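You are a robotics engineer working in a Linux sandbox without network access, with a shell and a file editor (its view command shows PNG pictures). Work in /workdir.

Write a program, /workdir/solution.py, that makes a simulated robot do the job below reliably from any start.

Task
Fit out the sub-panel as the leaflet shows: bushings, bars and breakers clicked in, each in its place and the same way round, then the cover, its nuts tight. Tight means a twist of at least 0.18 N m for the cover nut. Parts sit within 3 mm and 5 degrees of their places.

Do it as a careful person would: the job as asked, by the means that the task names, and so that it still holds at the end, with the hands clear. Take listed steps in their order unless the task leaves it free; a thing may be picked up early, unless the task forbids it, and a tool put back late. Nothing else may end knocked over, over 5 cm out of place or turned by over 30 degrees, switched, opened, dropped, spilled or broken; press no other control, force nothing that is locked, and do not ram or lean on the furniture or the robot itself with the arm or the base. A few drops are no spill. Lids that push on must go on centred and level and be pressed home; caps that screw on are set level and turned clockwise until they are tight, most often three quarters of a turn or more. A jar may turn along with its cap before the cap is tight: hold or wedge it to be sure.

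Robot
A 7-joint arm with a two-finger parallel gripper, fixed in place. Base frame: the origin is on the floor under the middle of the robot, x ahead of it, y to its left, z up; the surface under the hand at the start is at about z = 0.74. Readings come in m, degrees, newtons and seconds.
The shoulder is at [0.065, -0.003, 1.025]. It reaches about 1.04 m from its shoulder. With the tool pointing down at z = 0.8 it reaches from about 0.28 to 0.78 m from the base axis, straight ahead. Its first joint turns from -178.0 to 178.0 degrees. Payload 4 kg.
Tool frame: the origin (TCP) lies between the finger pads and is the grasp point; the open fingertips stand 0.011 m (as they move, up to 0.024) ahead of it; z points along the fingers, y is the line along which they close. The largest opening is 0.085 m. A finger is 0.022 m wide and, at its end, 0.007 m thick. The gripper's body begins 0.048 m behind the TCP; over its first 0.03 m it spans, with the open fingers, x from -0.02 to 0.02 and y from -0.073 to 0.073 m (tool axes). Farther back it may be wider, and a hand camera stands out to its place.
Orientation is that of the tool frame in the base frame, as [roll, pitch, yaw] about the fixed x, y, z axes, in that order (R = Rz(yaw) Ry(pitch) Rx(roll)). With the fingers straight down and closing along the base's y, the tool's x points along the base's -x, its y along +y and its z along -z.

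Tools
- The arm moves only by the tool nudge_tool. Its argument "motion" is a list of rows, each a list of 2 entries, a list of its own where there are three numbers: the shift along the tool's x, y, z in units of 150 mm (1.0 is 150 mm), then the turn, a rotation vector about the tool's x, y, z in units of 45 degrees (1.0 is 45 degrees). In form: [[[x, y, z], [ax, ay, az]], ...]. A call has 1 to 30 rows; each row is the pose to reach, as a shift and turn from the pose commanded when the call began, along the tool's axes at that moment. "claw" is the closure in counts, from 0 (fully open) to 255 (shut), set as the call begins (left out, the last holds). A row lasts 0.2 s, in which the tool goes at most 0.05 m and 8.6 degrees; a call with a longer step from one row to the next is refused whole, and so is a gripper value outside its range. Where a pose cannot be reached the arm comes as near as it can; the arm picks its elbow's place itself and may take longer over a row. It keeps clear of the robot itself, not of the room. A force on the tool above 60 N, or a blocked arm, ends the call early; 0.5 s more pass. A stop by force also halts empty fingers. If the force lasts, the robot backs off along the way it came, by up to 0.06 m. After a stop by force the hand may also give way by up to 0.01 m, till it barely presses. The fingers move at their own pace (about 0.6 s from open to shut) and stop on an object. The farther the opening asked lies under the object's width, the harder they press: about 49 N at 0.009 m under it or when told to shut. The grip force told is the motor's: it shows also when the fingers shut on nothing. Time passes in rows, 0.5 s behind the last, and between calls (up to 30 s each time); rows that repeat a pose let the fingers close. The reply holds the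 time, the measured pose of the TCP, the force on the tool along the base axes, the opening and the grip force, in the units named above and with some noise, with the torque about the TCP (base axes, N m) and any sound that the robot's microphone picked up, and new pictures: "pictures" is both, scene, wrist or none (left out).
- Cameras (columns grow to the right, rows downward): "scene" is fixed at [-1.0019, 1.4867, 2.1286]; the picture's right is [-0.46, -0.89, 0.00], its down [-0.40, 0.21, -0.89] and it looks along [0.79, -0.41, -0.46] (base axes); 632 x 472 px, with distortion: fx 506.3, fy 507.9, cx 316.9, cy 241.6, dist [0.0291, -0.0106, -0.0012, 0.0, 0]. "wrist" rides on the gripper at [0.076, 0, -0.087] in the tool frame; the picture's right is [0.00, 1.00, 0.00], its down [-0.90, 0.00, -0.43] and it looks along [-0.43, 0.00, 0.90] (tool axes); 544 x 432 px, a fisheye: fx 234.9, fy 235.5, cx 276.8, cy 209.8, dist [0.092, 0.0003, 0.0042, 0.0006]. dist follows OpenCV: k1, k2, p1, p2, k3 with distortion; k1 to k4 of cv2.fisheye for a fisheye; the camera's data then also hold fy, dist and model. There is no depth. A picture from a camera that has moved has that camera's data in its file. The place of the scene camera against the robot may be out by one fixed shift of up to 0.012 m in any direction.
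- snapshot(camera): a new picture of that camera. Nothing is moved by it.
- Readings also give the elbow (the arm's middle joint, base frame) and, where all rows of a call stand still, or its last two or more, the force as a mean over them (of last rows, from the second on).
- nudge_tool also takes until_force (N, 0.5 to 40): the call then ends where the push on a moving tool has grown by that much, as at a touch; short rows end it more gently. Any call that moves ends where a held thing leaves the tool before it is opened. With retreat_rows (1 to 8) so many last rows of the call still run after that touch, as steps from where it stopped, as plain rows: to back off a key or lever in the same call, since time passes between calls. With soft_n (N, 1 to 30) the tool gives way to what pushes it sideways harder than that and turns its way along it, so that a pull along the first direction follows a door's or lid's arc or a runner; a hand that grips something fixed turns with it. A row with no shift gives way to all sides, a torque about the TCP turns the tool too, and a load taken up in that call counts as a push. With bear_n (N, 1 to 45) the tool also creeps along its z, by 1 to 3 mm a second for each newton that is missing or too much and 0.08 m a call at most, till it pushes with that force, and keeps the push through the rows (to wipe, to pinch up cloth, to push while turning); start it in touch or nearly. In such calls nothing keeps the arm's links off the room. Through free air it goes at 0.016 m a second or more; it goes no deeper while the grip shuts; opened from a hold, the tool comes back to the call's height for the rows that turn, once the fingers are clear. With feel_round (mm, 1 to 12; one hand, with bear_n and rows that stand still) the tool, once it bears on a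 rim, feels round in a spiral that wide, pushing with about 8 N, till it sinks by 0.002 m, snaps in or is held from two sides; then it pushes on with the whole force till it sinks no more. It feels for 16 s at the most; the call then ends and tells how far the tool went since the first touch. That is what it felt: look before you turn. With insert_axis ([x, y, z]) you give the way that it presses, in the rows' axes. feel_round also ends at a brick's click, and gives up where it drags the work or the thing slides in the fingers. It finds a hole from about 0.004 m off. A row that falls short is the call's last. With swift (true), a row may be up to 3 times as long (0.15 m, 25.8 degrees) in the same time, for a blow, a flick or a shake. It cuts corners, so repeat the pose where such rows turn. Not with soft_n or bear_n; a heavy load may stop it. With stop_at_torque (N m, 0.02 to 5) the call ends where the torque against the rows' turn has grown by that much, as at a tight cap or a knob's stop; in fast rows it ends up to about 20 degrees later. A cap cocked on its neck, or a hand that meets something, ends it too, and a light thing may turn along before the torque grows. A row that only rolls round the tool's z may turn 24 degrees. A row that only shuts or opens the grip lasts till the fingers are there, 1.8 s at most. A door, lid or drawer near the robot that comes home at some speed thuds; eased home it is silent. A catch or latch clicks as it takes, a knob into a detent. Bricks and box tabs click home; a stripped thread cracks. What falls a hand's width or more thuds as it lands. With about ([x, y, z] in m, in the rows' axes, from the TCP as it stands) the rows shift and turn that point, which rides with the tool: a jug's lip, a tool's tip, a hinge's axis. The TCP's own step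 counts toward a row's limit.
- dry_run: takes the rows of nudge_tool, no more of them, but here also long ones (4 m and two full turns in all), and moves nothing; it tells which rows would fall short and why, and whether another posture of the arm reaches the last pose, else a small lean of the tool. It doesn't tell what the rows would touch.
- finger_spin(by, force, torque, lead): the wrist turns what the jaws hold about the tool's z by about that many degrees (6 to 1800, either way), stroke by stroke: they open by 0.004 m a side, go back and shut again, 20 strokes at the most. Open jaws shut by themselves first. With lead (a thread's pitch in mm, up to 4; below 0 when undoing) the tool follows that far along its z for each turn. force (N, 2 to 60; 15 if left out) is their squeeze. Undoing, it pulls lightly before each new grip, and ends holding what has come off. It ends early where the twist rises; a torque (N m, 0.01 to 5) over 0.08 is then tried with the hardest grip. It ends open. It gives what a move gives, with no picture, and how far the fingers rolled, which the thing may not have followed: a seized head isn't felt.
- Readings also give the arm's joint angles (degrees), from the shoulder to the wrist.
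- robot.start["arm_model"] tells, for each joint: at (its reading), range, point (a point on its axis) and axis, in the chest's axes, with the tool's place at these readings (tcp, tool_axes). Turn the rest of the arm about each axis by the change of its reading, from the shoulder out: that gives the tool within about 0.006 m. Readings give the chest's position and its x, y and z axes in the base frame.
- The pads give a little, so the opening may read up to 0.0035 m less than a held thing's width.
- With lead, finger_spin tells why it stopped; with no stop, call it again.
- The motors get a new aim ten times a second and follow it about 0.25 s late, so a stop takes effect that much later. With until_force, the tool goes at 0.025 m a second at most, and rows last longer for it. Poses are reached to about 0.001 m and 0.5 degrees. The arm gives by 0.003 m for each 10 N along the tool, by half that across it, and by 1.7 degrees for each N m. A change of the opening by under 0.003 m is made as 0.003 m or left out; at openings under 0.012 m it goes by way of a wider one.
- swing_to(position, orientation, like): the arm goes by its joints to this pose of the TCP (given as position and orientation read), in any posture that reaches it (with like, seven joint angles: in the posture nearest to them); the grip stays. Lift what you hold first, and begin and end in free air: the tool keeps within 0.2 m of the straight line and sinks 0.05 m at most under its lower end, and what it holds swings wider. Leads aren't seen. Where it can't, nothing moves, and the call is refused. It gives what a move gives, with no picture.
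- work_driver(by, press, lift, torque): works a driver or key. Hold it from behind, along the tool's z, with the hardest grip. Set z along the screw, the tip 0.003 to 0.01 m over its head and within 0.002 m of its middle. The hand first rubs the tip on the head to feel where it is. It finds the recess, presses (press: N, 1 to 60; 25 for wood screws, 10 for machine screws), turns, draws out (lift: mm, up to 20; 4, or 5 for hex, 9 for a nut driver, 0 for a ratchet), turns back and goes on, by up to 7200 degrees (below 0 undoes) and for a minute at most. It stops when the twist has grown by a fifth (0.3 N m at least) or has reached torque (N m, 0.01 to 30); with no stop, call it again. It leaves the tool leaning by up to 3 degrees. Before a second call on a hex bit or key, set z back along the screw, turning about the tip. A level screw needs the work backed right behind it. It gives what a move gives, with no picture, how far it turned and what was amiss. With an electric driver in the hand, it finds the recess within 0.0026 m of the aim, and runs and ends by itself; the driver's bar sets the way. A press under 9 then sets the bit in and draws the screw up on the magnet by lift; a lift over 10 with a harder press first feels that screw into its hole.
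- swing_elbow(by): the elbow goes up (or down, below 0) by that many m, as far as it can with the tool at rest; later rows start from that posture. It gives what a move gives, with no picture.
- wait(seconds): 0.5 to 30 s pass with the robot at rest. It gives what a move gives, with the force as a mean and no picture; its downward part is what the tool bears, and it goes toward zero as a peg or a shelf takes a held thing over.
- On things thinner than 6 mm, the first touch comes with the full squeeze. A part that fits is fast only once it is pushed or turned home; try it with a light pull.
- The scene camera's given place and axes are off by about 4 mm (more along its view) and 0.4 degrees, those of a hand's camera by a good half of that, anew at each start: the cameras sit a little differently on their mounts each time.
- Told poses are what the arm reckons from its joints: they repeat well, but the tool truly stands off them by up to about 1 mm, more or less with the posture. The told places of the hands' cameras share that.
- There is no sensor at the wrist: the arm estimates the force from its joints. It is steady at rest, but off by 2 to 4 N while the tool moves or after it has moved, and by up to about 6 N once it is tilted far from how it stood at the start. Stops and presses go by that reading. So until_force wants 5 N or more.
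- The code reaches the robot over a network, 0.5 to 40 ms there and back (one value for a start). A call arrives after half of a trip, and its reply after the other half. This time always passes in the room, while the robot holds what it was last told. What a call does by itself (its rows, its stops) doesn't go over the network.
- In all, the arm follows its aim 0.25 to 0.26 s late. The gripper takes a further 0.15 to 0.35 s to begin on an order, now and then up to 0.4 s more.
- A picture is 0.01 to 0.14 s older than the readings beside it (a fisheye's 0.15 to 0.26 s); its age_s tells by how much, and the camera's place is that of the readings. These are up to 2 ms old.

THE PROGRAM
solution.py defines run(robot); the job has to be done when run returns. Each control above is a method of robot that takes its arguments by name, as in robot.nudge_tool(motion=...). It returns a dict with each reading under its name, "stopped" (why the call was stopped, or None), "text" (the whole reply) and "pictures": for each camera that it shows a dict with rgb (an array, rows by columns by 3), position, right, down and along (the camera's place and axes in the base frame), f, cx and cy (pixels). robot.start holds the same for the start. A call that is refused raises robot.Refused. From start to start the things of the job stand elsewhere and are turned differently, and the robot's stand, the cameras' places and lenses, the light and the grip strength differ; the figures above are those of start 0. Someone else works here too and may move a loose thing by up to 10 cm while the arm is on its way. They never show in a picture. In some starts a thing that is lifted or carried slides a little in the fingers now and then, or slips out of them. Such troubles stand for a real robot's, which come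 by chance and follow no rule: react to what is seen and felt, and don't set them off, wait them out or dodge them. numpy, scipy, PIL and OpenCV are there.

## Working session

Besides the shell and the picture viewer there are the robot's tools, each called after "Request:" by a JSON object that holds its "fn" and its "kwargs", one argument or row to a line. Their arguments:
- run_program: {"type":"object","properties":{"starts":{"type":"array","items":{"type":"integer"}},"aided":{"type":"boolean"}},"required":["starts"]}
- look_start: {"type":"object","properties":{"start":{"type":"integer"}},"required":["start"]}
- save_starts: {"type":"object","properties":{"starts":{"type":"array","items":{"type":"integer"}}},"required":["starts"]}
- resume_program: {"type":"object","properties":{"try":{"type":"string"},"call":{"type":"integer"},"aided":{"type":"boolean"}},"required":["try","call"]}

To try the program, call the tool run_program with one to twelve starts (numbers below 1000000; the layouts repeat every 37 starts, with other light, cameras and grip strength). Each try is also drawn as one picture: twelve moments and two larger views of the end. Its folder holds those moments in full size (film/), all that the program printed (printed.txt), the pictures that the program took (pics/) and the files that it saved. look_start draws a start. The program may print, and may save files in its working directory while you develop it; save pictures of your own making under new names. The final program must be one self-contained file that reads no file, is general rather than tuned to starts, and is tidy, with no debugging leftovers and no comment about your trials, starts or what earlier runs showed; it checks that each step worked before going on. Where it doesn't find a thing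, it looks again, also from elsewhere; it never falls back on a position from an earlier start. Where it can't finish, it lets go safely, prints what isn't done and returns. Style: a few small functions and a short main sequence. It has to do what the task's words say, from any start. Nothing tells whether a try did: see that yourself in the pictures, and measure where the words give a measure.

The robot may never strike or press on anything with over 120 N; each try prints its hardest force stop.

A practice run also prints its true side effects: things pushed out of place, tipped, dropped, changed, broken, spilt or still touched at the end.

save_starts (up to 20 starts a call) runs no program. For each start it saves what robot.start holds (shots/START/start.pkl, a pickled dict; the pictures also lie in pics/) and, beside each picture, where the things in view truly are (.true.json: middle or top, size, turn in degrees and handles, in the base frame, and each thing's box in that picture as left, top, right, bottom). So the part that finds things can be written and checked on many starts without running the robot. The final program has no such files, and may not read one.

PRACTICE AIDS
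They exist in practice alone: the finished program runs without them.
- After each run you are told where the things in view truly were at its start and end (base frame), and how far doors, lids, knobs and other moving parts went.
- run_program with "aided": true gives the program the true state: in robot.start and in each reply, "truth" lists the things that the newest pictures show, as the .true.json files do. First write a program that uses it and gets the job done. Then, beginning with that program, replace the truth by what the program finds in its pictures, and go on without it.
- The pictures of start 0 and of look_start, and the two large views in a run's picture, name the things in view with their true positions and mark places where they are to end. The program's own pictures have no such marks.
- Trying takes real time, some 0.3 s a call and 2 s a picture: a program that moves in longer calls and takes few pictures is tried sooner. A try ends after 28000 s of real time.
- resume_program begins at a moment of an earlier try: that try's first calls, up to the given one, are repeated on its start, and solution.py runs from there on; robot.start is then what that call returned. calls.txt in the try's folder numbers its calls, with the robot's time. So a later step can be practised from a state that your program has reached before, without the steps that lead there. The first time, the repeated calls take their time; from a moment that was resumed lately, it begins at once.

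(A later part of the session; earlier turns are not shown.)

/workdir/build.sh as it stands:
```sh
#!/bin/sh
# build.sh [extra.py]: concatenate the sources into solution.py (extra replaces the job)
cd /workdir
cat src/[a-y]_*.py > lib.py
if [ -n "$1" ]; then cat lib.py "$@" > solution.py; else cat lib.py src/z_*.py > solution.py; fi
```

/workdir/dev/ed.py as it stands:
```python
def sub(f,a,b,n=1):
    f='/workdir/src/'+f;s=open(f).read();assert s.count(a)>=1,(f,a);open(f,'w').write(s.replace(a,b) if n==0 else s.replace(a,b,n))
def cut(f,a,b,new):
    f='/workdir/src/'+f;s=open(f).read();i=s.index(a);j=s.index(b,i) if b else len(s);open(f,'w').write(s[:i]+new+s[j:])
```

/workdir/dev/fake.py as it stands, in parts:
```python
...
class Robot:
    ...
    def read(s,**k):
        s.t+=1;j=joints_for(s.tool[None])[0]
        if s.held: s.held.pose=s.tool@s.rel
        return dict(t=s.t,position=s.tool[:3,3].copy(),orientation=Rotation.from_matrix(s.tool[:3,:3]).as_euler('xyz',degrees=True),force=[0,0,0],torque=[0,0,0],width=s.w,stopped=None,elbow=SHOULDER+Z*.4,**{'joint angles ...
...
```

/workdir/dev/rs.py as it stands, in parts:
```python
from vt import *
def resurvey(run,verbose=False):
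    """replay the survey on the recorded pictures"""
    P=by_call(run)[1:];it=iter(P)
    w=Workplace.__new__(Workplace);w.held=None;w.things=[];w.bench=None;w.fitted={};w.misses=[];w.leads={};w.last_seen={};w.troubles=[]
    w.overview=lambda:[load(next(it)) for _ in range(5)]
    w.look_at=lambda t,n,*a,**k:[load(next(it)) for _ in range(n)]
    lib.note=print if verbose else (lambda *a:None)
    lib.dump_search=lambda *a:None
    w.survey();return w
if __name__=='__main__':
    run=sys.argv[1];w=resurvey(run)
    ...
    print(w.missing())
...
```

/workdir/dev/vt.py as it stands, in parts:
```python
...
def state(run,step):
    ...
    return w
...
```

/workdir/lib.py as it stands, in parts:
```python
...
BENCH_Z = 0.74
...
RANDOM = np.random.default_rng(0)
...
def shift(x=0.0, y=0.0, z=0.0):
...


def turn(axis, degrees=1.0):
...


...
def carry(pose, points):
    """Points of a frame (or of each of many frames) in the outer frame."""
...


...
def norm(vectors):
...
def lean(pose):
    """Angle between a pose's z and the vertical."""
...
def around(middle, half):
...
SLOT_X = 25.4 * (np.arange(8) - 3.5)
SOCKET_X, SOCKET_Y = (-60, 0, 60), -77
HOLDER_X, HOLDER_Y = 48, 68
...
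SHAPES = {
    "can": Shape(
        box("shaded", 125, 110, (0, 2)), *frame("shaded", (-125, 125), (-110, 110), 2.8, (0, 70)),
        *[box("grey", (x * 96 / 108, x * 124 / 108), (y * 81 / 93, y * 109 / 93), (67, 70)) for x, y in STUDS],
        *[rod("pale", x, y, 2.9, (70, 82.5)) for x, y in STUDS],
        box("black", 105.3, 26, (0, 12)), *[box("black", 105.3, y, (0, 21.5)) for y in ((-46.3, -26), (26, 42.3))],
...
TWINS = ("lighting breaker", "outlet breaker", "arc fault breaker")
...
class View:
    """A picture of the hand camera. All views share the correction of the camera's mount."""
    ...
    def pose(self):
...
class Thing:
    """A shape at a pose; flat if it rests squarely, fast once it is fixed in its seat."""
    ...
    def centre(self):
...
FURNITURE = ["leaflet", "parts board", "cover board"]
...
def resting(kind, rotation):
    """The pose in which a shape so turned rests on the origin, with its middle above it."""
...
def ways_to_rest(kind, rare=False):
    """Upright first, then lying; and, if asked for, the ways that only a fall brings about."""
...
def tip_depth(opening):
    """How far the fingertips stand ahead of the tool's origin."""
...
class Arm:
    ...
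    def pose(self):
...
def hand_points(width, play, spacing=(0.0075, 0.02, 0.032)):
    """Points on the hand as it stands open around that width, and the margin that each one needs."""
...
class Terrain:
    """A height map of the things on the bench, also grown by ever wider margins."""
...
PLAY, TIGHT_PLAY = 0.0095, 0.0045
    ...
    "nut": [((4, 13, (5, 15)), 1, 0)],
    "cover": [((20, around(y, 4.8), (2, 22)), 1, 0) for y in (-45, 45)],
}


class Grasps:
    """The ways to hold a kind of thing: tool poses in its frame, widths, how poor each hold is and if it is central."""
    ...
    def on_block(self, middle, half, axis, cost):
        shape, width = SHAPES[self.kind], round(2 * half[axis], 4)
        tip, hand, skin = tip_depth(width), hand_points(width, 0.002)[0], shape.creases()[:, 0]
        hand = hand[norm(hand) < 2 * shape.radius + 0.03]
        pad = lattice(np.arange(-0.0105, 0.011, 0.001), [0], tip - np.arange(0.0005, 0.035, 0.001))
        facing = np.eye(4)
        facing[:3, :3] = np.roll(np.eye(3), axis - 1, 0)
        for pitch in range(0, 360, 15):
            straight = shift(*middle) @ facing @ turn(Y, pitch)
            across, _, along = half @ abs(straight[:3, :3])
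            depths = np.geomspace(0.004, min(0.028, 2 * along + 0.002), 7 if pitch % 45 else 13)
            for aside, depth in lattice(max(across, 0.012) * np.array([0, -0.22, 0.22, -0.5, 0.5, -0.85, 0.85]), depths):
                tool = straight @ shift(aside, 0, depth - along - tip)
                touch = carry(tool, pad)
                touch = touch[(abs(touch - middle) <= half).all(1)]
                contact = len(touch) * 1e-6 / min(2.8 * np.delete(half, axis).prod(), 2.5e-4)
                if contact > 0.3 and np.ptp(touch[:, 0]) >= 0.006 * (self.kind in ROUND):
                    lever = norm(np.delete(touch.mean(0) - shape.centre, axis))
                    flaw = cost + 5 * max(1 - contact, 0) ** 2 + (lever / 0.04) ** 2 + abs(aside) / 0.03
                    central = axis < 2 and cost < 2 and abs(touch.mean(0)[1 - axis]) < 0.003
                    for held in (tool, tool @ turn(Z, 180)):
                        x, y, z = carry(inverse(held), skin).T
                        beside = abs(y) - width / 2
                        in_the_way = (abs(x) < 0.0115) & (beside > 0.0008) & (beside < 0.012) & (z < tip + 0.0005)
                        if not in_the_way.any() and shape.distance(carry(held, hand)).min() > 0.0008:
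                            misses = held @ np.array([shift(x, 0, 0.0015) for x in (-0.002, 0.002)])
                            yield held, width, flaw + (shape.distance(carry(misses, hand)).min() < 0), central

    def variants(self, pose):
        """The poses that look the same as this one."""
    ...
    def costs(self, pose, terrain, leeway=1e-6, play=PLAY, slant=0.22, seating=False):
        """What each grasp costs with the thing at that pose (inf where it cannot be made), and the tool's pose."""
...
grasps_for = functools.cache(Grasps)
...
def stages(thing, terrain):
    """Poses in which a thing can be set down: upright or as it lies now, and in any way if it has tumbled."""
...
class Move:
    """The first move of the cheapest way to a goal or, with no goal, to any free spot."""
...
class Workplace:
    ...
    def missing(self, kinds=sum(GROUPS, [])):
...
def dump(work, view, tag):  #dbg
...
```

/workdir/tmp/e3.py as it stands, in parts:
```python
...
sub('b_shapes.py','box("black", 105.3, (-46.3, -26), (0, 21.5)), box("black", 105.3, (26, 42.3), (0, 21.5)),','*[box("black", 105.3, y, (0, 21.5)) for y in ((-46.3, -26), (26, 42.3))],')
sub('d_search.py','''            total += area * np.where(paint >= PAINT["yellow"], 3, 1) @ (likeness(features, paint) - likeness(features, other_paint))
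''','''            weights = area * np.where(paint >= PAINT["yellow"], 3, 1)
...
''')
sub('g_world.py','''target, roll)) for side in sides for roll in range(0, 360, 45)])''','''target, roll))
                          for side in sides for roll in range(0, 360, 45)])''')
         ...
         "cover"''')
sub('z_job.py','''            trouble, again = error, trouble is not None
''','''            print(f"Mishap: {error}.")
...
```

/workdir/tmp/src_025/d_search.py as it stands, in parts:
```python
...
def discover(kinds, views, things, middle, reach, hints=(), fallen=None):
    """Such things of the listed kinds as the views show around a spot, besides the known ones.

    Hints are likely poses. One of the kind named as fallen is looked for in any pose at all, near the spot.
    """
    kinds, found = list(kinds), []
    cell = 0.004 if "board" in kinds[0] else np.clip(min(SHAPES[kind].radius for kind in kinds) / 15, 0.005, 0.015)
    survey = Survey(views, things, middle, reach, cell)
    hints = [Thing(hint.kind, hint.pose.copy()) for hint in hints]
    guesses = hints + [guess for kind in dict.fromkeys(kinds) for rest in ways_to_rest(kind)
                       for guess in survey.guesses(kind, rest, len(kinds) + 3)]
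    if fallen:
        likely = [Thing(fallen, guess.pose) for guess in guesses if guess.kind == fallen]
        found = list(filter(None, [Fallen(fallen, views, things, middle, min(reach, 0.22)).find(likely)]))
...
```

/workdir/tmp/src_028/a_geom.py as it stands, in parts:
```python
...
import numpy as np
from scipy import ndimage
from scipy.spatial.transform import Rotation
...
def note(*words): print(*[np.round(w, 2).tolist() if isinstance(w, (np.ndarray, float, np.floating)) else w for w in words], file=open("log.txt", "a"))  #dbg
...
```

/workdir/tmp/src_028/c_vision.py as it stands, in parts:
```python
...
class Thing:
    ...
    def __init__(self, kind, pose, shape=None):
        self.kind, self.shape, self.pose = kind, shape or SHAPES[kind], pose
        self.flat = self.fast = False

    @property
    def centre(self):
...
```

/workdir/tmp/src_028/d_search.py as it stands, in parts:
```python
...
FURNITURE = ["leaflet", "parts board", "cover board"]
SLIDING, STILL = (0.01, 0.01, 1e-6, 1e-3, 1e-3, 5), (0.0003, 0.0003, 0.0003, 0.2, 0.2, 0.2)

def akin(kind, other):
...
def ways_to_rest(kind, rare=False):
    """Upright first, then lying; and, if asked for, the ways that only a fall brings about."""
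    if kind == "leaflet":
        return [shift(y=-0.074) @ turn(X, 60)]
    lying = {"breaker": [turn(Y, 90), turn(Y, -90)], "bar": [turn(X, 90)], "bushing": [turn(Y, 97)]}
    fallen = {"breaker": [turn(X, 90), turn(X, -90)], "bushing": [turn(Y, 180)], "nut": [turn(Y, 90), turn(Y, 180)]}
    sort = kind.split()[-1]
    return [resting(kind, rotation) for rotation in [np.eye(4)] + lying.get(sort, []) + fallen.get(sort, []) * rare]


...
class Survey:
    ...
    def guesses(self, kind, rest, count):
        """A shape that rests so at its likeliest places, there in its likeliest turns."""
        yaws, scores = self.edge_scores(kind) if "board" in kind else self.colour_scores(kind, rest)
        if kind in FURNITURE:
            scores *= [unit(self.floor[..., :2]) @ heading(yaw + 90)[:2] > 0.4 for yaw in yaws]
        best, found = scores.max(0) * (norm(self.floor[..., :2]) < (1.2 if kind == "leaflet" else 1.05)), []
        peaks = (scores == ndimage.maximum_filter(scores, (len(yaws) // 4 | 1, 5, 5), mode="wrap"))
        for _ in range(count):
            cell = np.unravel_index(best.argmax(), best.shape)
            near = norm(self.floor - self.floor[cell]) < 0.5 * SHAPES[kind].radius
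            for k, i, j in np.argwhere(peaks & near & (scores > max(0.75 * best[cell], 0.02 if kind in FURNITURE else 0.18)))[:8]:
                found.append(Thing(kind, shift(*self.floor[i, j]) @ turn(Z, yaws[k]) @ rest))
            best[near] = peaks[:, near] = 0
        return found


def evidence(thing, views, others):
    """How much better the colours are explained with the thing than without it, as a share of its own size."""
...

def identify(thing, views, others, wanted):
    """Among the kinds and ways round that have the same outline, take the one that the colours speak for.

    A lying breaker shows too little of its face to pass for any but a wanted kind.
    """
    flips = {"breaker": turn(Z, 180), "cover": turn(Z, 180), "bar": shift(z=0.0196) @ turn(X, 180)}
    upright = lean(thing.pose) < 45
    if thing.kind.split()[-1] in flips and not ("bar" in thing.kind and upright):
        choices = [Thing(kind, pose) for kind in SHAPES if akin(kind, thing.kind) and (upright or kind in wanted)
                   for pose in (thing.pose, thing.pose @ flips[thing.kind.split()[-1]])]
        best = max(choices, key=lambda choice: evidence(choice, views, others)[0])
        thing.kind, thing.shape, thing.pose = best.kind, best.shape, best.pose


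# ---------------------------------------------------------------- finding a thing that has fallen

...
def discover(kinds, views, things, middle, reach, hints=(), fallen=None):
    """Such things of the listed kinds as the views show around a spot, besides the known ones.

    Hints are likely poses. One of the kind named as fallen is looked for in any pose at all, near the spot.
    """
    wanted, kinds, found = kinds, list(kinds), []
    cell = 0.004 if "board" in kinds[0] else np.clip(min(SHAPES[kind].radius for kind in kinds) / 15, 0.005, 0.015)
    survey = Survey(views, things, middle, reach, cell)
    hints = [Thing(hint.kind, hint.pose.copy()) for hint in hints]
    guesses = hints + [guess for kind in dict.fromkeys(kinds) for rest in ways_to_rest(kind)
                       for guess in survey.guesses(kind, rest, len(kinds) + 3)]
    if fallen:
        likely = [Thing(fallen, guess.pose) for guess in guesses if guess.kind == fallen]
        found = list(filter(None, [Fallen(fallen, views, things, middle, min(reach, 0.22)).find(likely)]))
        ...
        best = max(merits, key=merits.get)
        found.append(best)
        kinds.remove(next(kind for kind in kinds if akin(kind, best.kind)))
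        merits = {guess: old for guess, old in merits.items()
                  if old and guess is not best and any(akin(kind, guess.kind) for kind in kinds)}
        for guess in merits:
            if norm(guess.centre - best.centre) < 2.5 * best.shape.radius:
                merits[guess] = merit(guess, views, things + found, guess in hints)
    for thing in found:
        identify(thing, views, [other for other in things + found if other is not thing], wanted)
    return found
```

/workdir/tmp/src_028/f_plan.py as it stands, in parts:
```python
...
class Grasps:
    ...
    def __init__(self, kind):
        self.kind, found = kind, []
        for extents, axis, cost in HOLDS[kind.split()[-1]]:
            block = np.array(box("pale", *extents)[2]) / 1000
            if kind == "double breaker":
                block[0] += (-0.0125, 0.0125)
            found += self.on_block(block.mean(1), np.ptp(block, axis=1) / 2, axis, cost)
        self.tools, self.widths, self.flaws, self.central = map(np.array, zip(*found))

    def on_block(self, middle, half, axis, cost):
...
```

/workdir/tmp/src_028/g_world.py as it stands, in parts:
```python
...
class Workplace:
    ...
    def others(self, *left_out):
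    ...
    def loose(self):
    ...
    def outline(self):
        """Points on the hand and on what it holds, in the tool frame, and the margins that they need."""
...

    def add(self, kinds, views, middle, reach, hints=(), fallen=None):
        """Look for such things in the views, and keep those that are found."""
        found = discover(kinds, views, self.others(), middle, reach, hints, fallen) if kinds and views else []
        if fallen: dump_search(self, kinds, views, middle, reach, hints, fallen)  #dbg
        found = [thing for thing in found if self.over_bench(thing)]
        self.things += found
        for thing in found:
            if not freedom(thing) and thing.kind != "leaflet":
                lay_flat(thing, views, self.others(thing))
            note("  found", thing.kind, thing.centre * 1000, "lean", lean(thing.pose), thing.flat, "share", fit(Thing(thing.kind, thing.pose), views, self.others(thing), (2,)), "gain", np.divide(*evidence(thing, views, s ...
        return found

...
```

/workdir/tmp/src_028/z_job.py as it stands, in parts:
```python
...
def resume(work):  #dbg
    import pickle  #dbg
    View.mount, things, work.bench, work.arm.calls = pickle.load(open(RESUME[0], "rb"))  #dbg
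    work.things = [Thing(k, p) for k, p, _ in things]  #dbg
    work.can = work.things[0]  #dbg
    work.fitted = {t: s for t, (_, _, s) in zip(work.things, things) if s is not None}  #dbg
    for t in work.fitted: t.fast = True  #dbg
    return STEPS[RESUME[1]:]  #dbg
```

View /workdir/tmp/a.png

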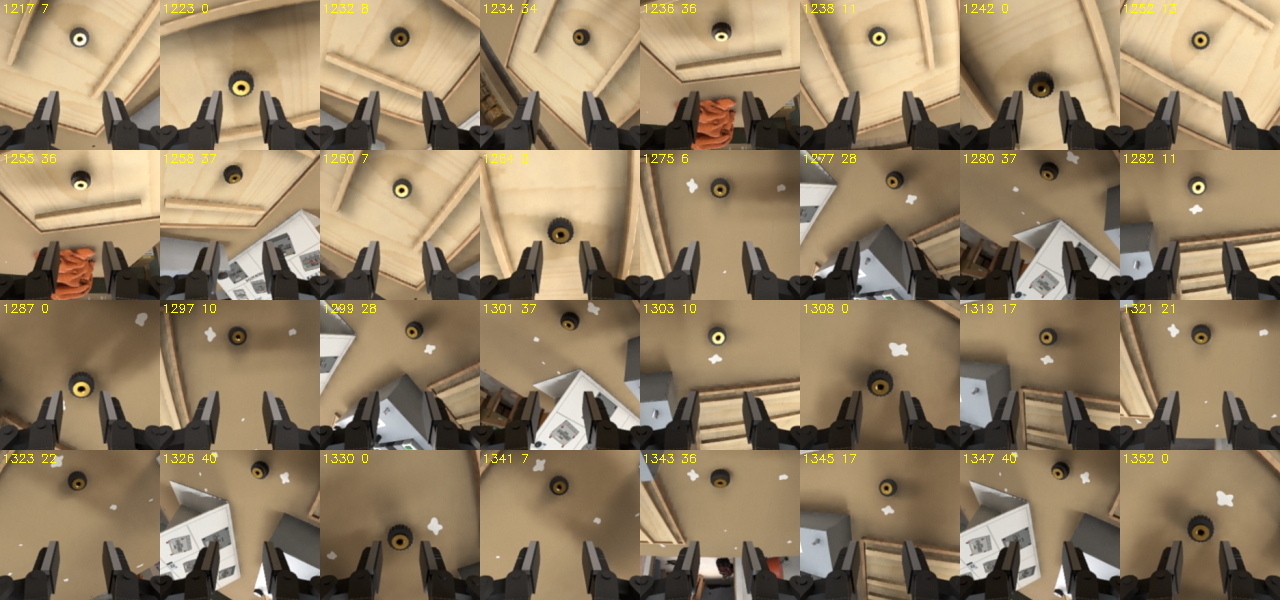

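```bash
cd /workdir && sed -n '1,116p' src/f_plan.py; grep -n -A28 "^def tip_depth" src/e_arm.py src/a_geom.py | cut -d- -f3- | head -70
```

```text
# ---------------------------------------------------------------- room for the hand

def disc(radius):
    return cv2.getStructuringElement(cv2.MORPH_ELLIPSE, (2 * radius + 1,) * 2)


@functools.cache
def hand_points(width, play, spacing=(0.0075, 0.02, 0.032)):
    """Points on the hand as it stands open around that width, and the margin that each one needs."""
    opening, points, margins = min(width + play, OPEN), [], []
    for index, (block, widest) in enumerate(zip(hand_blocks(opening), hand_blocks(OPEN))):
        margin = 0 if index < 4 else 1 if index < 10 else 2
        sizes = norm(widest[[4, 2, 1]] - widest[0])
        shares = lattice(*[spread(0, 1, spacing[margin] / size) for size in sizes])
        shares = shares[(shares % 1 == 0).any(1), None]
        points.append(np.where(lattice(*[(False, True)] * 3), shares, 1 - shares).prod(-1) @ block)
        margins += [margin] * len(shares)
    return np.concatenate(points) + (tip_depth(width) - tip_depth(opening)) * Z, np.array(margins)


def footprints(things):
    """Points over the bench: where things stand, and the strip beside and behind the parts board where parts are laid."""
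    spans = {"parts board": lattice((-0.135, 0.26), (-0.15, 0.32), [0]), "cover board": SHAPES["cover board"].corners}
    return np.vstack([carry(thing.pose, spans.get(thing.kind, thing.shape.centre[None])) for thing in things])


class Terrain:
    """A height map of the things on the bench, also grown by ever wider margins."""
    CELL, CORNER, SIZE = 0.002, np.array([-0.5, -0.9], np.float32), (900, 1100)
    MARGINS = ((1, 0.001), (2, 0.002), (4, 0.004), (7, 0.01), (11, 0.018))

    def __init__(self, things, bench=None, misses=()):
        self.heights, self.bench, self.misses = np.full(self.SIZE, BENCH_Z, np.float32), bench, misses
        self.reserved = SHOULDER
        for thing in things:
            points = from_above(thing, 0.7 * self.CELL)[0]
            np.maximum.at(self.heights.ravel(), self.cells(points), points[:, 2])
        self.grown = np.array([cv2.dilate(self.heights, disc(cells)) + up for cells, up in self.MARGINS])

    def cells(self, points):
        indices = [((points[..., k] - self.CORNER[k]) / self.CELL).astype(int) for k in (0, 1)]
        return np.ravel_multi_index(indices, self.SIZE, "clip")

    def above(self, points):
        """How far points are above the map."""
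        return points[..., 2] - self.heights.take(self.cells(points))

    def distrust(self, tools):
        """A cost for grasps like one that has just failed, and inf for those like two."""
        alike = [(norm((tools - miss)[:, :3, 3]) < 0.03) & (abs(tools[:, :3, 1] @ miss[:3, 1]) > 0.9) for miss in self.misses]
        return np.take([0, 4, np.inf], sum(alike), mode="clip")

    def room(self, tools, points, margins):
        """For each tool pose: by how many margins its points stay clear beyond those that they need, from -1 to 2."""
        if len(tools) > 1 and len(tools) * len(points) > 200000:
            return np.concatenate([self.room(half, points, margins) for half in np.array_split(tools, 2)])
        points = carry(tools.astype(np.float32), points.astype(np.float32))
        cells = self.cells(points) + margins * self.heights.size
        return sum((points[..., 2] > self.grown[more:].take(cells)).all(-1) for more in range(3)) - 1

    def depth_in(self, points):
        """For each cell: how far inside the outline of these points it lies."""
        outline = cv2.convexHull(((points[:, :2] - self.CORNER) / self.CELL).astype(np.int32)[:, ::-1])
        return cv2.distanceTransform(cv2.fillConvexPoly(np.zeros(self.SIZE, np.uint8), outline, 1), cv2.DIST_L2, 5) * self.CELL

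    def brink(self):
        """For each cell: from 1 at the bench's near edge to 0 where a part that drops will hardly roll off."""
        return np.maximum(1 - self.depth_in(np.vstack([self.bench, 2 * self.bench])) / 0.2, 0)

    def free_spots(self, radius, near, count=8):
        """Level places well inside the bench's edge, with room for a thing of that radius and, if possible, the hand."""
        level = (cv2.morphologyEx(self.heights, cv2.MORPH_GRADIENT, disc(1)) < 1e-4) & (self.heights < BENCH_Z + 0.008)
        inside, room = self.depth_in(self.bench), cv2.distanceTransform(np.uint8(level), cv2.DIST_L2, 5) * self.CELL
        places = lattice(*map(np.arange, self.SIZE)).reshape(*self.SIZE, 2) * self.CELL + self.CORNER
        off_middle = abs(norm(places - SHOULDER[:2]) - 0.54)
        score = 1 + np.minimum(room, 0.085) + 0.4 * np.minimum(inside, 0.05) - 0.06 * self.brink - 0.1 * off_middle
        score -= 0.03 * norm(places - near[:2])
        score *= (room > radius + 0.004) & (inside > radius) & (off_middle < 0.18) & (norm(places - self.reserved[:2]) > 0.13)
        for miss in self.misses:
            score[norm(places - miss[:2, 3]) < 0.04 + radius] = 0
        spots = []
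        while len(spots) < count and score.any():
            cell = np.unravel_index(score.argmax(), score.shape)
            spots.append(shift(*places[cell], self.heights[cell]))
            score[norm(places - places[cell]) < 0.09] = 0
        return spots


def lean_into_reach(tools):
    """The tool poses, leaned about their origins so that the wrist has room to rise a little, and by how much."""
    toward = SHOULDER - 0.03 * Z - tools[:, :3, 3]
    span, back = norm(toward), -tools[:, :3, 2]
    allowed = np.arccos(np.clip((span ** 2 + HAND ** 2 - (FULL_REACH - 0.004) ** 2) / (2 * span * HAND), -1, 1))
    angles = np.maximum(np.arccos(np.clip((unit(toward) * back).sum(1), -1, 1)) - allowed, 0)
    leaned = tools.copy()
    leaned[:, :3, :3] = Rotation.from_rotvec(unit(np.cross(back, toward)) * angles[:, None]).as_matrix() @ tools[:, :3, :3]
    return leaned, np.degrees(angles)


def way_out(tools):
    """The steepest direction in which the pads can slide off what is between them."""
    return unit(Z - tools[..., 2, 1, None] * tools[..., :3, 1])


def drawn_back(tools, distance):
    drawn = tools.copy()
    drawn[..., :3, 3] += distance * way_out(tools)
    return drawn


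# ---------------------------------------------------------------- grasps

PLAY, TIGHT_PLAY = 0.0095, 0.0045
# Where each sort of thing can be taken: a block in millimetres, the axis along which the fingers close, and a cost.
src/e_arm.py:39:def tip_depth(opening):
    """How far the fingertips stand ahead of the tool's origin."""
    return np.sqrt(0.0575 ** 2 - (opening / 2 - 0.0057) ** 2) - 0.0332


def hand_blocks(opening):
    """The corners of convex blocks that enclose pads, fingers, palm, camera and wrist, in the tool frame."""
    half, tip = opening / 2, tip_depth(opening)
    rings = [(0.011, half, half + 0.0075, tip), (0.011, half, half + 0.009, tip - 0.018),
             (0.0135, half, half + 0.016, tip - 0.0375), (0.0195, half, half + 0.031, tip - 0.045),
             (0.0195, 0.005, 0.062 + half * 0.3, -0.068), (0.0195, 0.005, 0.062 + half * 0.3, -0.095)]
    rings = [lattice((-x, x), (inner, outer), [z]) for x, inner, outer, z in rings]
    blocks = [np.vstack(pair) * (1, side, 1) for pair in itertools.pairwise(rings) for side in (-1, 1)]
    return blocks + [lattice((-0.032, 0.032), (-0.042, 0.042), (-0.063, -0.14)),
                     lattice((0.03, 0.095), (-0.025, 0.025), (-0.08, -0.13)),
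                     lattice((-0.045, 0.045), (-0.045, 0.045), (-0.125, -0.36))]


def between(start, end, step=0.045, angle=8.0):
    """Poses on the straight way from one pose to another, without the first."""
    distance, degrees = gap(start, end)
    shares = spread(0, 1, 1 / max(distance / step, degrees / angle, 1))[1:]
    rotation = rotation_of(inverse(start) @ end)
    return [shift(*(s * (end - start)[:3, 3])) @ start @ turn(rotation, s) for s in shares]


def by_joints(start, end):
    """Poses on the way that the joints take from one pose to another, without the first."""
    first, last = joints_for(np.array([start, end]))
```

```bash
cd /workdir && cat > dev/u4.py <<'E'
from vt import *
w=state('028_start36',0);can=w.can
K=[t for t in w.things if t.kind in FURNITURE+['can']]+[Thing('cover',can.pose@shift(z=.07))]
T=Terrain(K,w.bench)
G=grasps_for('nut');print(len(G.tools))
def pitch(tools): return np.round(np.degrees(np.arctan2(norm(tools[:,:2,2]),-tools[:,2,2]))).astype(int)
for name,rest in zip(('up','side','down'),ways_to_rest('nut',True)):
  for p in ((.554,.428,BENCH_Z+.006),(.757,-.085,BENCH_Z),(.598,-.4,BENCH_Z)):
    t=Thing('nut',shift(*p)@rest);t.flat=True
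    c,tools=G.costs(t.pose,T,14)
    ok=np.isfinite(c);m=Move(t,can.pose@shift(.108,.093,.072),T)
    print(name,p,ok.sum(),sorted(Counter(pitch(G.tools[ok]).tolist()).items()),round(m.cost,1),m.last)
E
OMP_NUM_THREADS=1 python3 dev/u4.py
```

```text
1988
up (0.554, 0.428, 0.746) 492 [(0, 130), (15, 122), (30, 120), (45, 120)] 0.0 True
up (0.757, -0.085, 0.74) 488 [(0, 130), (15, 122), (30, 120), (45, 116)] 0.0 True
up (0.598, -0.4, 0.74) 492 [(0, 130), (15, 122), (30, 120), (45, 120)] 0.0 True
side (0.554, 0.428, 0.746) 576 [(60, 28), (75, 96), (90, 144), (105, 100), (120, 76), (135, 132)] 13.7 False
side (0.757, -0.085, 0.74) 142 [(75, 20), (90, 72), (105, 50)] 13.7 False
side (0.598, -0.4, 0.74) 544 [(75, 92), (90, 144), (105, 100), (120, 76), (135, 132)] 13.7 False
down (0.554, 0.428, 0.746) 242 [(135, 40), (150, 44), (165, 68), (180, 90)] inf True
down (0.757, -0.085, 0.74) 236 [(135, 34), (150, 44), (165, 68), (180, 90)] inf True
down (0.598, -0.4, 0.74) 244 [(135, 40), (150, 44), (165, 70), (180, 90)] inf True
```

```bash
cd /workdir && cat > dev/u5.py <<'E'
exec(open('/workdir/dev/u4.py').read().split('for name,rest')[0])
up,side,down=ways_to_rest('nut',True)
t=Thing('nut',shift(.554,.428,BENCH_Z+.006)@down);t.flat=True
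here=G.costs(t.pose,T,14)[0]
S=stages(t,T);print(len(S),Counter(round(lean(s)) for s in S))
th=np.array([G.costs(s,T)[0] for s in S if abs(lean(s)-90)<1]).min(0)
tu=np.array([G.costs(s,T)[0] for s in S if abs(lean(s))<1]).min(0)
def low(tool,rest):
    pts=hand_points(.026,PLAY)[0]
    return max(carry(v@tool,pts)[:,2].min() for v in G.variants(rest))*1000
for k in np.flatnonzero((pitch(G.tools)==135)&(G.tools[:,0,2]<0)&(G.tools[:,1,1]>0)):
    g=G.tools[k];tip=g@shift(z=tip_depth(.026))
    a,b=low(g,down),low(g,side)
    if a>-1 and b>-1: print((tip[:3,3]*1000).round(1),round(a,1),round(b,1),here[k].round(1),th[k].round(1),G.flaws[k].round(1))
print((np.isfinite(here)&np.isfinite(th)).sum(),(np.isfinite(tu)&np.isfinite(th)).sum())
for k in np.flatnonzero(np.isfinite(tu)&np.isfinite(th)):
    g=G.tools[k];tip=g@shift(z=tip_depth(.026));print((tip[:3,3]*1000).round(1),pitch(g[None]),round(low(g,up),1),round(low(g,side),1),G.flaws[k].round(1))
E
OMP_NUM_THREADS=1 python3 dev/u5.py | head -60
```

```text
1988
112 Counter({90: 96, 0: 8, 180: 8})
[-1.3  0.   7.6] -0.3 2.8 inf 2.0 1.2
[-1.7  0.   8. ] -0.8 2.3 inf 2.0 0.4
[-3.7  0.   5.2] 2.0 0.4 2.0 inf 1.3
[-4.1  0.   5.6] 1.6 -0.0 3.8 inf 0.8
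[-4.6  0.   6.1] 1.1 -0.5 3.8 inf 0.3
0 32
[-0.6  0.  10.6] [45] 2.8 4.7 1.1
[-0.6  0.  10.6] [45] 2.8 4.7 1.1
[-0.1  0.  10.1] [45] 2.4 4.2 0.7
[-0.1  0.  10.1] [45] 2.4 4.2 0.7
[0.4 0.  9.6] [45] 1.9 3.7 0.1
[0.4 0.  9.6] [45] 1.9 3.7 0.1
[0.9 0.  9.1] [45] 1.3 3.2 0.0
[0.9 0.  9.1] [45] 1.3 3.2 0.0
[ 1.3  0.  12.4] [45] 4.7 2.8 1.2
[ 1.3  0.  12.4] [45] 4.7 2.8 1.2
[ 1.7  0.  12. ] [45] 4.2 2.3 0.4
[ 1.7  0.  12. ] [45] 4.2 2.3 0.4
[ 2.2  0.  11.5] [45] 3.7 1.8 0.5
[ 2.2  0.  11.5] [45] 3.7 1.8 0.5
[ 2.8  0.  10.9] [45] 3.2 1.3 0.1
[ 2.8  0.  10.9] [45] 3.2 1.3 0.1
[ 0.6  0.  10.6] [45] 2.8 4.7 1.1
[ 0.6  0.  10.6] [45] 2.8 4.7 1.1
[ 0.1  0.  10.1] [45] 2.4 4.2 0.7
[ 0.1  0.  10.1] [45] 2.4 4.2 0.7
[-0.4  0.   9.6] [45] 1.9 3.7 0.1
[-0.4  0.   9.6] [45] 1.9 3.7 0.1
[-0.9  0.   9.1] [45] 1.3 3.2 0.0
[-0.9  0.   9.1] [45] 1.3 3.2 0.0
[-1.3  0.  12.4] [45] 4.7 2.8 1.2
[-1.3  0.  12.4] [45] 4.7 2.8 1.2
[-1.7  0.  12. ] [45] 4.2 2.3 0.4
[-1.7  0.  12. ] [45] 4.2 2.3 0.4
[-2.2  0.  11.5] [45] 3.7 1.8 0.5
[-2.2  0.  11.5] [45] 3.7 1.8 0.5
[-2.8  0.  10.9] [45] 3.2 1.3 0.1
[-2.8  0.  10.9] [45] 3.2 1.3 0.1
```

```bash
cd /workdir && cat > dev/e5.py <<'E'
from ed import *
sub('f_plan','''        for pitch in range(0, 360, 15):
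''','''        for pitch in [*range(0, 360, 15), *OVERTURNING.get(self.kind, ())]:
''')
sub('f_plan','''7 if pitch % 45 else 13)''','''13 if pitch % 45 == 0 or pitch % 15 else 7)''')
sub('f_plan','''    "cover": [((20, around(y, 4.8), (2, 22)), 1, 0) for y in (-45, 45)],
}
''','''    "cover": [((20, around(y, 4.8), (2, 22)), 1, 0) for y in (-45, 45)],
}
# A nut that lies on its head is so low that it takes these slants of the hand to set it on its side.
OVERTURNING = {"nut": (55, 305)}
''')
E
cat dev/ed.py; python3 dev/e5.py && ./build.sh && OMP_NUM_THREADS=1 python3 dev/u4.py | tail -4; sed -i 's/==135/==125/' dev/u5.py;  OMP_NUM_THREADS=1 python3 dev/u5.py | head -30
```

```text
def sub(f,a,b,n=1):
    f='/workdir/src/'+f;s=open(f).read();assert s.count(a)>=1,(f,a);open(f,'w').write(s.replace(a,b) if n==0 else s.replace(a,b,n))
def cut(f,a,b,new):
    f='/workdir/src/'+f;s=open(f).read();i=s.index(a);j=s.index(b,i) if b else len(s);open(f,'w').write(s[:i]+new+s[j:])
1988
112 Counter({90: 96, 0: 8, 180: 8})
0 32
[-0.6  0.  10.6] [45] 2.8 4.7 1.1
[-0.6  0.  10.6] [45] 2.8 4.7 1.1
[-0.1  0.  10.1] [45] 2.4 4.2 0.7
[-0.1  0.  10.1] [45] 2.4 4.2 0.7
[0.4 0.  9.6] [45] 1.9 3.7 0.1
[0.4 0.  9.6] [45] 1.9 3.7 0.1
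[0.9 0.  9.1] [45] 1.3 3.2 0.0
[0.9 0.  9.1] [45] 1.3 3.2 0.0
[ 1.3  0.  12.4] [45] 4.7 2.8 1.2
[ 1.3  0.  12.4] [45] 4.7 2.8 1.2
[ 1.7  0.  12. ] [45] 4.2 2.3 0.4
[ 1.7  0.  12. ] [45] 4.2 2.3 0.4
[ 2.2  0.  11.5] [45] 3.7 1.8 0.5
[ 2.2  0.  11.5] [45] 3.7 1.8 0.5
[ 2.8  0.  10.9] [45] 3.2 1.3 0.1
[ 2.8  0.  10.9] [45] 3.2 1.3 0.1
[ 0.6  0.  10.6] [45] 2.8 4.7 1.1
[ 0.6  0.  10.6] [45] 2.8 4.7 1.1
[ 0.1  0.  10.1] [45] 2.4 4.2 0.7
[ 0.1  0.  10.1] [45] 2.4 4.2 0.7
[-0.4  0.   9.6] [45] 1.9 3.7 0.1
[-0.4  0.   9.6] [45] 1.9 3.7 0.1
[-0.9  0.   9.1] [45] 1.3 3.2 0.0
[-0.9  0.   9.1] [45] 1.3 3.2 0.0
[-1.3  0.  12.4] [45] 4.7 2.8 1.2
[-1.3  0.  12.4] [45] 4.7 2.8 1.2
[-1.7  0.  12. ] [45] 4.2 2.3 0.4Traceback (most recent call last):
  File "/workdir/dev/e5.py", line 2, in <module>
    sub('f_plan','''        for pitch in range(0, 360, 15):
    ~~~^^^^^^^^^^^^^^^^^^^^^^^^^^^^^^^^^^^^^^^^^^^^^^^^^^^^
    ''','''        for pitch in [*range(0, 360, 15), *OVERTURNING.get(self.kind, ())]:
    ^^^^^^^^^^^^^^^^^^^^^^^^^^^^^^^^^^^^^^^^^^^^^^^^^^^^^^^^^^^^^^^^^^^^^^^^^^^^^^^^^^
    ''')
    ^^^^
  File "/workdir/dev/ed.py", line 2, in sub
    f='/workdir/src/'+f;s=open(f).read();assert s.count(a)>=1,(f,a);open(f,'w').write(s.replace(a,b) if n==0 else s.replace(a,b,n))
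                          ~~~~^^^
FileNotFoundError: [Errno 2] No such file or directory: '/workdir/src/f_plan'
```

```bash
cd /workdir && sed -i "s/'f_plan'/'f_plan.py'/" dev/e5.py && python3 dev/e5.py && ./build.sh && OMP_NUM_THREADS=1 python3 dev/u4.py | tail -4;  OMP_NUM_THREADS=1 python3 dev/u5.py | head -16
```

```text
side (0.598, -0.4, 0.74) 688 [(75, 92), (90, 144), (105, 100), (120, 76), (125, 144), (135, 132)] 13.7 False
down (0.554, 0.428, 0.746) 256 [(125, 14), (135, 40), (150, 44), (165, 68), (180, 90)] inf True
down (0.757, -0.085, 0.74) 250 [(125, 14), (135, 34), (150, 44), (165, 68), (180, 90)] inf True
down (0.598, -0.4, 0.74) 258 [(125, 14), (135, 40), (150, 44), (165, 70), (180, 90)] inf True
2224
112 Counter({90: 96, 0: 8, 180: 8})
0 32
[-0.6  0.  10.6] [45] 2.8 4.7 1.1
[-0.6  0.  10.6] [45] 2.8 4.7 1.1
[-0.1  0.  10.1] [45] 2.4 4.2 0.7
[-0.1  0.  10.1] [45] 2.4 4.2 0.7
[0.4 0.  9.6] [45] 1.9 3.7 0.1
[0.4 0.  9.6] [45] 1.9 3.7 0.1
[0.9 0.  9.1] [45] 1.3 3.2 0.0
[0.9 0.  9.1] [45] 1.3 3.2 0.0
[ 1.3  0.  12.4] [45] 4.7 2.8 1.2
[ 1.3  0.  12.4] [45] 4.7 2.8 1.2
[ 1.7  0.  12. ] [45] 4.2 2.3 0.4
[ 1.7  0.  12. ] [45] 4.2 2.3 0.4
[ 2.2  0.  11.5] [45] 3.7 1.8 0.5
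```

```bash
cd /workdir && cp tmp/src_028/f_plan.py src/f_plan.py && cat > dev/e5.py <<'E'
from ed import *
sub('f_plan.py','''        self.tools, self.widths, self.flaws, self.central = map(np.array, zip(*found))
''','''        if kind == "nut":
            found += self.overturning(found[0][1])
        self.tools, self.widths, self.flaws, self.central = map(np.array, zip(*found))

    @staticmethod
    def overturning(width):
        """A nut that lies on its head is so low that only the pads' corners, well slanted, can set it on its side."""
        tool = shift(-0.0022, 0, 0.0133) @ turn(Y, 55) @ shift(0.011, 0, -tip_depth(width))
        return [(held, width, 1, False) for held in (tool, tool @ turn(Z, 180))]
''')
E
python3 dev/e5.py && ./build.sh && OMP_NUM_THREADS=1 python3 dev/u4.py | tail -4;  OMP_NUM_THREADS=1 python3 dev/u5.py | head -5
cat > dev/u6.py <<'E'
from vt import *
w=state(sys.argv[1],0);can=w.can
K=[t for t in w.things if t.kind in FURNITURE+['can']]
B={t.kind:t for t in K}
spots=[B['parts board'].pose@shift(.2,.0,0),B['parts board'].pose@shift(0,.23,0),B['cover board'].pose@shift(0,.0,.006),can.pose@shift(0,-.16,0)]
seats={'nut':(108,93,72),'bushing':(0,SOCKET_Y,12),'ground bar':(HOLDER_X,HOLDER_Y,30),'double breaker':(SLOT_X[:2].mean(),0,12),'outlet breaker':(SLOT_X[5],0,12)}
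for kind,seat in seats.items():
    T=Terrain(K+[Thing('cover',can.pose@shift(z=.07))]*(kind=='nut'),w.bench)
    rests=list(ways_to_rest(kind,True))+([resting(kind,turn(X,180)),resting(kind,turn(Y,90))] if 'bar' in kind else [resting(kind,turn(X,180))] if 'breaker' in kind else [])
    for rest in rests:
        out=[]
        for s in spots:
            t=Thing(kind,s@turn(Z,RANDOM.uniform(0,360))@rest);t.flat=True
            m=Move(t,can.pose@shift(*np.divide(seat,1000)),T);out.append(round(float(m.cost),1))
        print(kind,rest[2,:3].round(1),out,flush=True)
E
OMP_NUM_THREADS=1 python3 dev/u6.py 028_start36
```

```text
side (0.598, -0.4, 0.74) 546 [(75, 92), (90, 144), (105, 100), (120, 76), (125, 2), (135, 132)] 13.7 False
down (0.554, 0.428, 0.746) 243 [(125, 1), (135, 40), (150, 44), (165, 68), (180, 90)] 22.6 False
down (0.757, -0.085, 0.74) 237 [(125, 1), (135, 34), (150, 44), (165, 68), (180, 90)] 22.6 False
down (0.598, -0.4, 0.74) 245 [(125, 1), (135, 40), (150, 44), (165, 70), (180, 90)] 24.1 False
1990
112 Counter({90: 96, 0: 8, 180: 8})
1 32
[-0.6  0.  10.6] [45] 2.8 4.7 1.1
[-0.6  0.  10.6] [45] 2.8 4.7 1.1
nut [0. 0. 1.] [0.0, 0.0, 0.0, 0.0]
nut [-1.  0.  0.] [8.6, 8.9, 8.9, 13.7]
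nut [-0.  0. -1.] [22.8, 22.6, 22.6, 27.9]
bushing [0. 0. 1.] [0.2, 0.2, 0.2, 0.2]
bushing [-1.   0.  -0.1] [8.7, 11.2, 13.9, 16.1]
bushing [-0.  0. -1.] [19.4, 19.4, 20.0, 19.4]
ground bar [0. 0. 1.] [0.7, 0.7, 0.7, 2.5]
ground bar [0. 1. 0.] [12.4, 18.0, 18.3, 21.2]
ground bar [ 0.  0. -1.] [24.1, 26.3, inf, inf]
ground bar [-1.  0.  0.] [8.6, 8.6, 8.6, 12.5]
double breaker [0. 0. 1.] [0.4, 0.5, 0.4, 0.4]
double breaker [-1.  0.  0.] [9.0, 9.0, 14.8, 9.0]
double breaker [1. 0. 0.] [14.8, 15.1, 14.8, 14.8]
double breaker [0. 1. 0.] [13.8, 8.4, 8.4, 13.9]
double breaker [ 0. -1.  0.] [13.8, 13.8, 13.8, 13.2]
double breaker [ 0.  0. -1.] [18.0, 17.6, 18.1, 18.0]
outlet breaker [0. 0. 1.] [0.4, 0.5, 0.4, 0.4]
outlet breaker [-1.  0.  0.] [8.9, 15.0, 8.9, 10.8]
outlet breaker [1. 0. 0.] [8.9, 13.6, 8.9, 10.8]
outlet breaker [0. 1. 0.] [8.4, 13.8, 8.4, 13.2]
outlet breaker [ 0. -1.  0.] [13.8, 13.8, 13.8, 12.3]
outlet breaker [ 0.  0. -1.] [17.7, 16.6, 16.8, 18.0]
```

```bash
cd /workdir && head -30 src/a_geom.py && cat > dev/e6.py <<'E'
from ed import *
cut('d_search.py','def identify(thing','# ---------------------------------------------------------------- finding a thing that has fallen','''def rate(thing, views, others):
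    """Note how well the colours suit each kind with the thing's outline: as it lies, and the other way round."""
    poses, size = (thing.pose, thing.pose @ FLIPS[thing.kind.split()[-1]]), evidence(thing, views, others)[1]
    thing.ratings = {kind: [evidence(Thing(kind, pose), views, others)[0] / size for pose in poses]
                     for kind in SHAPES if akin(kind, thing.kind)}


def label(thing, kind):
    """Take a rated thing for one of that kind, the way round that suits it better."""
    thing.kind, thing.shape = kind, SHAPES[kind]
    if np.argmax(thing.ratings[kind]):
        thing.pose = thing.pose @ FLIPS[kind.split()[-1]]
        thing.ratings = {other: both[::-1] for other, both in thing.ratings.items()}


''')
sub('d_search.py','''    for thing in found:
        identify(thing, views, [other for other in things + found if other is not thing], wanted)
    return found''','''    return found''')
sub('d_search.py','''wanted, kinds, found = kinds, list(kinds), []''','''kinds, found = list(kinds), []''')
sub('d_search.py','''SLIDING, STILL =''','''FLIPS = {"breaker": turn(Z, 180), "cover": turn(Z, 180), "bar": shift(z=0.0196) @ turn(X, 180)}
SLIDING, STILL =''')
sub('d_search.py','''    fallen = {"breaker": [turn(X, 90), turn(X, -90)], "bushing": [turn(Y, 180)], "nut": [turn(Y, 90), turn(Y, 180)]}
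''','''    fallen = {"breaker": [turn(X, 90), turn(X, -90)], "bar": [turn(X, 180)], "bushing": [turn(Y, 180)],
              "nut": [turn(Y, 90), turn(Y, 180)]}
''')
sub('c_vision.py','''        self.flat = self.fast = False
''','''        self.flat = self.fast = False
        self.ratings = {}
''')
sub('g_world.py','''        self.things += found
        for thing in found:
''','''        self.things += found
        self.identify(found, views)
        for thing in found:
''')
sub('g_world.py','''    def add(self, kinds,''','''    def identify(self, found, views):
        """Tell which way round new things lie, and share out the kinds that are left among the breakers of like outline."""
        for thing in found:
            if thing.kind.split()[-1] in FLIPS and not ("bar" in thing.kind and lean(thing.pose) < 45):
                rate(thing, views, self.others(thing))
                label(thing, max(thing.ratings, key=lambda kind: max(thing.ratings[kind])))
        if twins := [thing for thing in self.loose() if thing.kind in TWINS]:
            taken = Counter(thing.kind for thing in self.things if thing not in twins)
            kinds = list((Counter(2 * TWINS) - taken).elements())
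            ratings = [[max(thing.ratings[kind]) for kind in kinds] for thing in twins]
            for row, column in zip(*optimize.linear_sum_assignment(ratings, maximize=True)):
                label(twins[row], kinds[column])
            note("  twins", [(t.kind[:3], round(max(t.ratings[t.kind]) - max(max(b) for k, b in t.ratings.items() if k != t.kind), 3), round(t.ratings[t.kind][0] - t.ratings[t.kind][1], 3)) for t in twins if t in found])  #dbg

    def add(self, kinds,''')
sub('a_geom.py','from scipy import ndimage','from scipy import ndimage, optimize')
sub('z_job.py','''    for t in work.fitted: t.fast = True  #dbg
''','''    for t in work.fitted: t.fast = True  #dbg
    for t in work.things: t.ratings = {k: [0.03 * (k == t.kind), 0] for k in TWINS}  #dbg
''')
E
python3 dev/e6.py && ./build.sh && grep -n "import" src/a_geom.py && sed -i "s/lib.note=print if verbose else (lambda \*a:None)/lib.note=print if verbose else (lambda *a:print(*a) if a[0]=='  twins' else None)/" dev/rs.py && OMP_NUM_THREADS=1 python3 dev/rs.py 028_start35 | sed 's/np.float64//g'
```

```text
"""Fit out the sub-panel: bushings, bars, breakers, cover and cover nuts.

Every thing has a simple solid model. Its pose comes from fitting that model to pictures of the hand camera.
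Grasps are planned against a height map of the bench; a part that lies on its side, or cannot be reached the
right way, is first set down on a free spot and taken anew. Lengths are metres and angles degrees; only the
drawings of the shapes are in millimetres. A pose is a 4 x 4 matrix.
"""
import copy
import functools
import itertools
from collections import Counter
from contextlib import suppress

import cv2
import numpy as np
from scipy import ndimage
from scipy.spatial.transform import Rotation

BENCH_Z = 0.74
SHOULDER = np.array([0.06, 0.0, 1.025])
X, Y, Z = np.eye(3)
RANDOM = np.random.default_rng(0)


class Trouble(Exception):
    """A step did not work."""


class FellShort(Trouble):
    """The arm could not take a pose in free air."""
8:import copy
9:import functools
10:import itertools
11:from collections import Counter
12:from contextlib import suppress
14:import cv2
15:import numpy as np
16:from scipy import ndimage, optimize
17:from scipy.spatial.transform import RotationTraceback (most recent call last):
  File "/workdir/dev/rs.py", line 12, in <module>
    run=sys.argv[1];w=resurvey(run)
                      ~~~~~~~~^^^^^
  File "/workdir/dev/rs.py", line 10, in resurvey
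    w.survey();return w
    ~~~~~~~~^^
  File "/workdir/lib.py", line 1642, in survey
    self.can = self.need("can", views, middle, 0.75)
               ~~~~~~~~~^^^^^^^^^^^^^^^^^^^^^^^^^^^^
  File "/workdir/lib.py", line 1623, in need
    if not self.add([kind], views, middle, reach):
           ~~~~~~~~^^^^^^^^^^^^^^^^^^^^^^^^^^^^^^
  File "/workdir/lib.py", line 1615, in add
    self.identify(found, views)
    ~~~~~~~~~~~~~^^^^^^^^^^^^^^
  File "/workdir/lib.py", line 1601, in identify
    if twins := [thing for thing in self.loose() if thing.kind in TWINS]:
                                    ~~~~~~~~~~^^
  File "/workdir/lib.py", line 1457, in loose
    return [thing for thing in self.others(self.can, *self.fitted) if thing.kind not in FURNITURE]
                                           ^^^^^^^^
AttributeError: 'Workplace' object has no attribute 'can'
```

```bash
cd /workdir && sed -i "s/w.held=None;w.things=\[\]/w.held=w.can=None;w.things=[]/" dev/rs.py && OMP_NUM_THREADS=1 python3 dev/rs.py 028_start35 | sed 's/np.float64//g' | head -16
cat > dev/u7.py <<'E'
from vt import *
from rs import resurvey
import io,contextlib
runs=sorted(glob.glob('/workdir/runs/028_start*'))+sorted(glob.glob('/workdir/runs/025_start*'))
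for run in runs[int(sys.argv[1])::2]:
    run=run.split('/')[-1]
    buf=io.StringIO()
    try:
        with contextlib.redirect_stdout(buf): w=resurvey(run)
    except Exception as e: print(run,'ERR',e);continue
    T=[t for t in w.things if t.kind in TWINS and lean(t.pose)>45]
    print(run,w.missing(),[(t.kind[:3],(t.centre[:2]*1000).round().astype(int).tolist(),round(float(max(t.ratings[t.kind])-max(max(b) for k,b in t.ratings.items() if k!=t.kind)),3),round(float(t.ratings[t.kind][0]-t.ratings[t.kind][1]),3)) for t in T],'min upright',min(round(float(max(t.ratings[t.kind])-max(max(b) for k,b in t.ratings.items() if k!=t.kind)),3) for t in w.things if t.kind in TWINS and t not in T),flush=True)
    if run[:3]=='028': pickle.dump((View.mount,[(t.kind,t.pose,None) for t in w.things],w.bench,0),open(f'/workdir/runs/{run}/state0.pkl','wb'))
E
(OMP_NUM_THREADS=1 timeout 520 python3 dev/u7.py 0 > tmp/o0.txt &  OMP_NUM_THREADS=1 timeout 520 python3 dev/u7.py 1 > tmp/o1.txt; wait); sort tmp/o0.txt tmp/o1.txt
```

```text
  twins [('out', (-0.0), (0.001)), ('arc', (0.032), (0.02)), ('arc', (0.138), (0.149)), ('lig', (0.288), (0.116)), ('out', (0.114), (0.099)), ('lig', (0.236), (0.15))]
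  twins []
  twins []
  twins []
  twins []
can [460. 398. 781.] 0 False
leaflet [662. 644. 845.] 61 False
cover [153. 659. 768.] 6 False
outlet breaker [672. -33. 754.] 96 False
arc fault breaker [726. 287. 751.] 90 True
arc fault breaker [586. 274. 784.] 0 True
double breaker [567. 140. 785.] 0 True
lighting breaker [700. 163. 784.] 0 True
outlet breaker [622. 237. 785.] 0 True
lighting breaker [514. 194. 785.] 0 True
neutral bar [780. 205. 746.] 90 True
Still running in the background as job /tmp/bash_jobs.1000/a4d66602937a (pid 15969).
```

```bash
cd /workdir; cat /tmp/bash_jobs.1000/a4d66602937a/rc; sort tmp/o0.txt tmp/o1.txt
```

```text
0
028_start25 [] [('arc', [705, 466], 0.009, 0.018)] min upright 0.087
028_start26 [] [('arc', [679, 121], 0.047, 0.05), ('lig', [733, 362], 0.304, 0.043)] min upright 0.098
028_start27 [] [('lig', [754, 412], 0.341, 0.044)] min upright 0.108
028_start28 [] [('out', [424, -472], 0.002, 0.018)] min upright 0.098
028_start29 [] [('lig', [821, -185], 0.307, 0.035), ('out', [519, -344], 0.052, 0.055)] min upright 0.107
028_start30 [] [('arc', [692, 330], 0.029, 0.018), ('out', [602, -33], 0.015, 0.015), ('out', [707, 72], 0.02, 0.006)] min upright 0.106
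028_start31 [] [('arc', [766, -99], 0.017, 0.02), ('lig', [662, -294], 0.502, 0.028)] min upright 0.11
028_start32 [] [('lig', [754, -94], 0.471, 0.014)] min upright 0.107
028_start33 [] [('out', [568, -381], 0.029, 0.021)] min upright 0.105
028_start34 [] [('out', [835, 203], 0.009, 0.023), ('lig', [784, 368], 0.262, 0.0)] min upright 0.091
```

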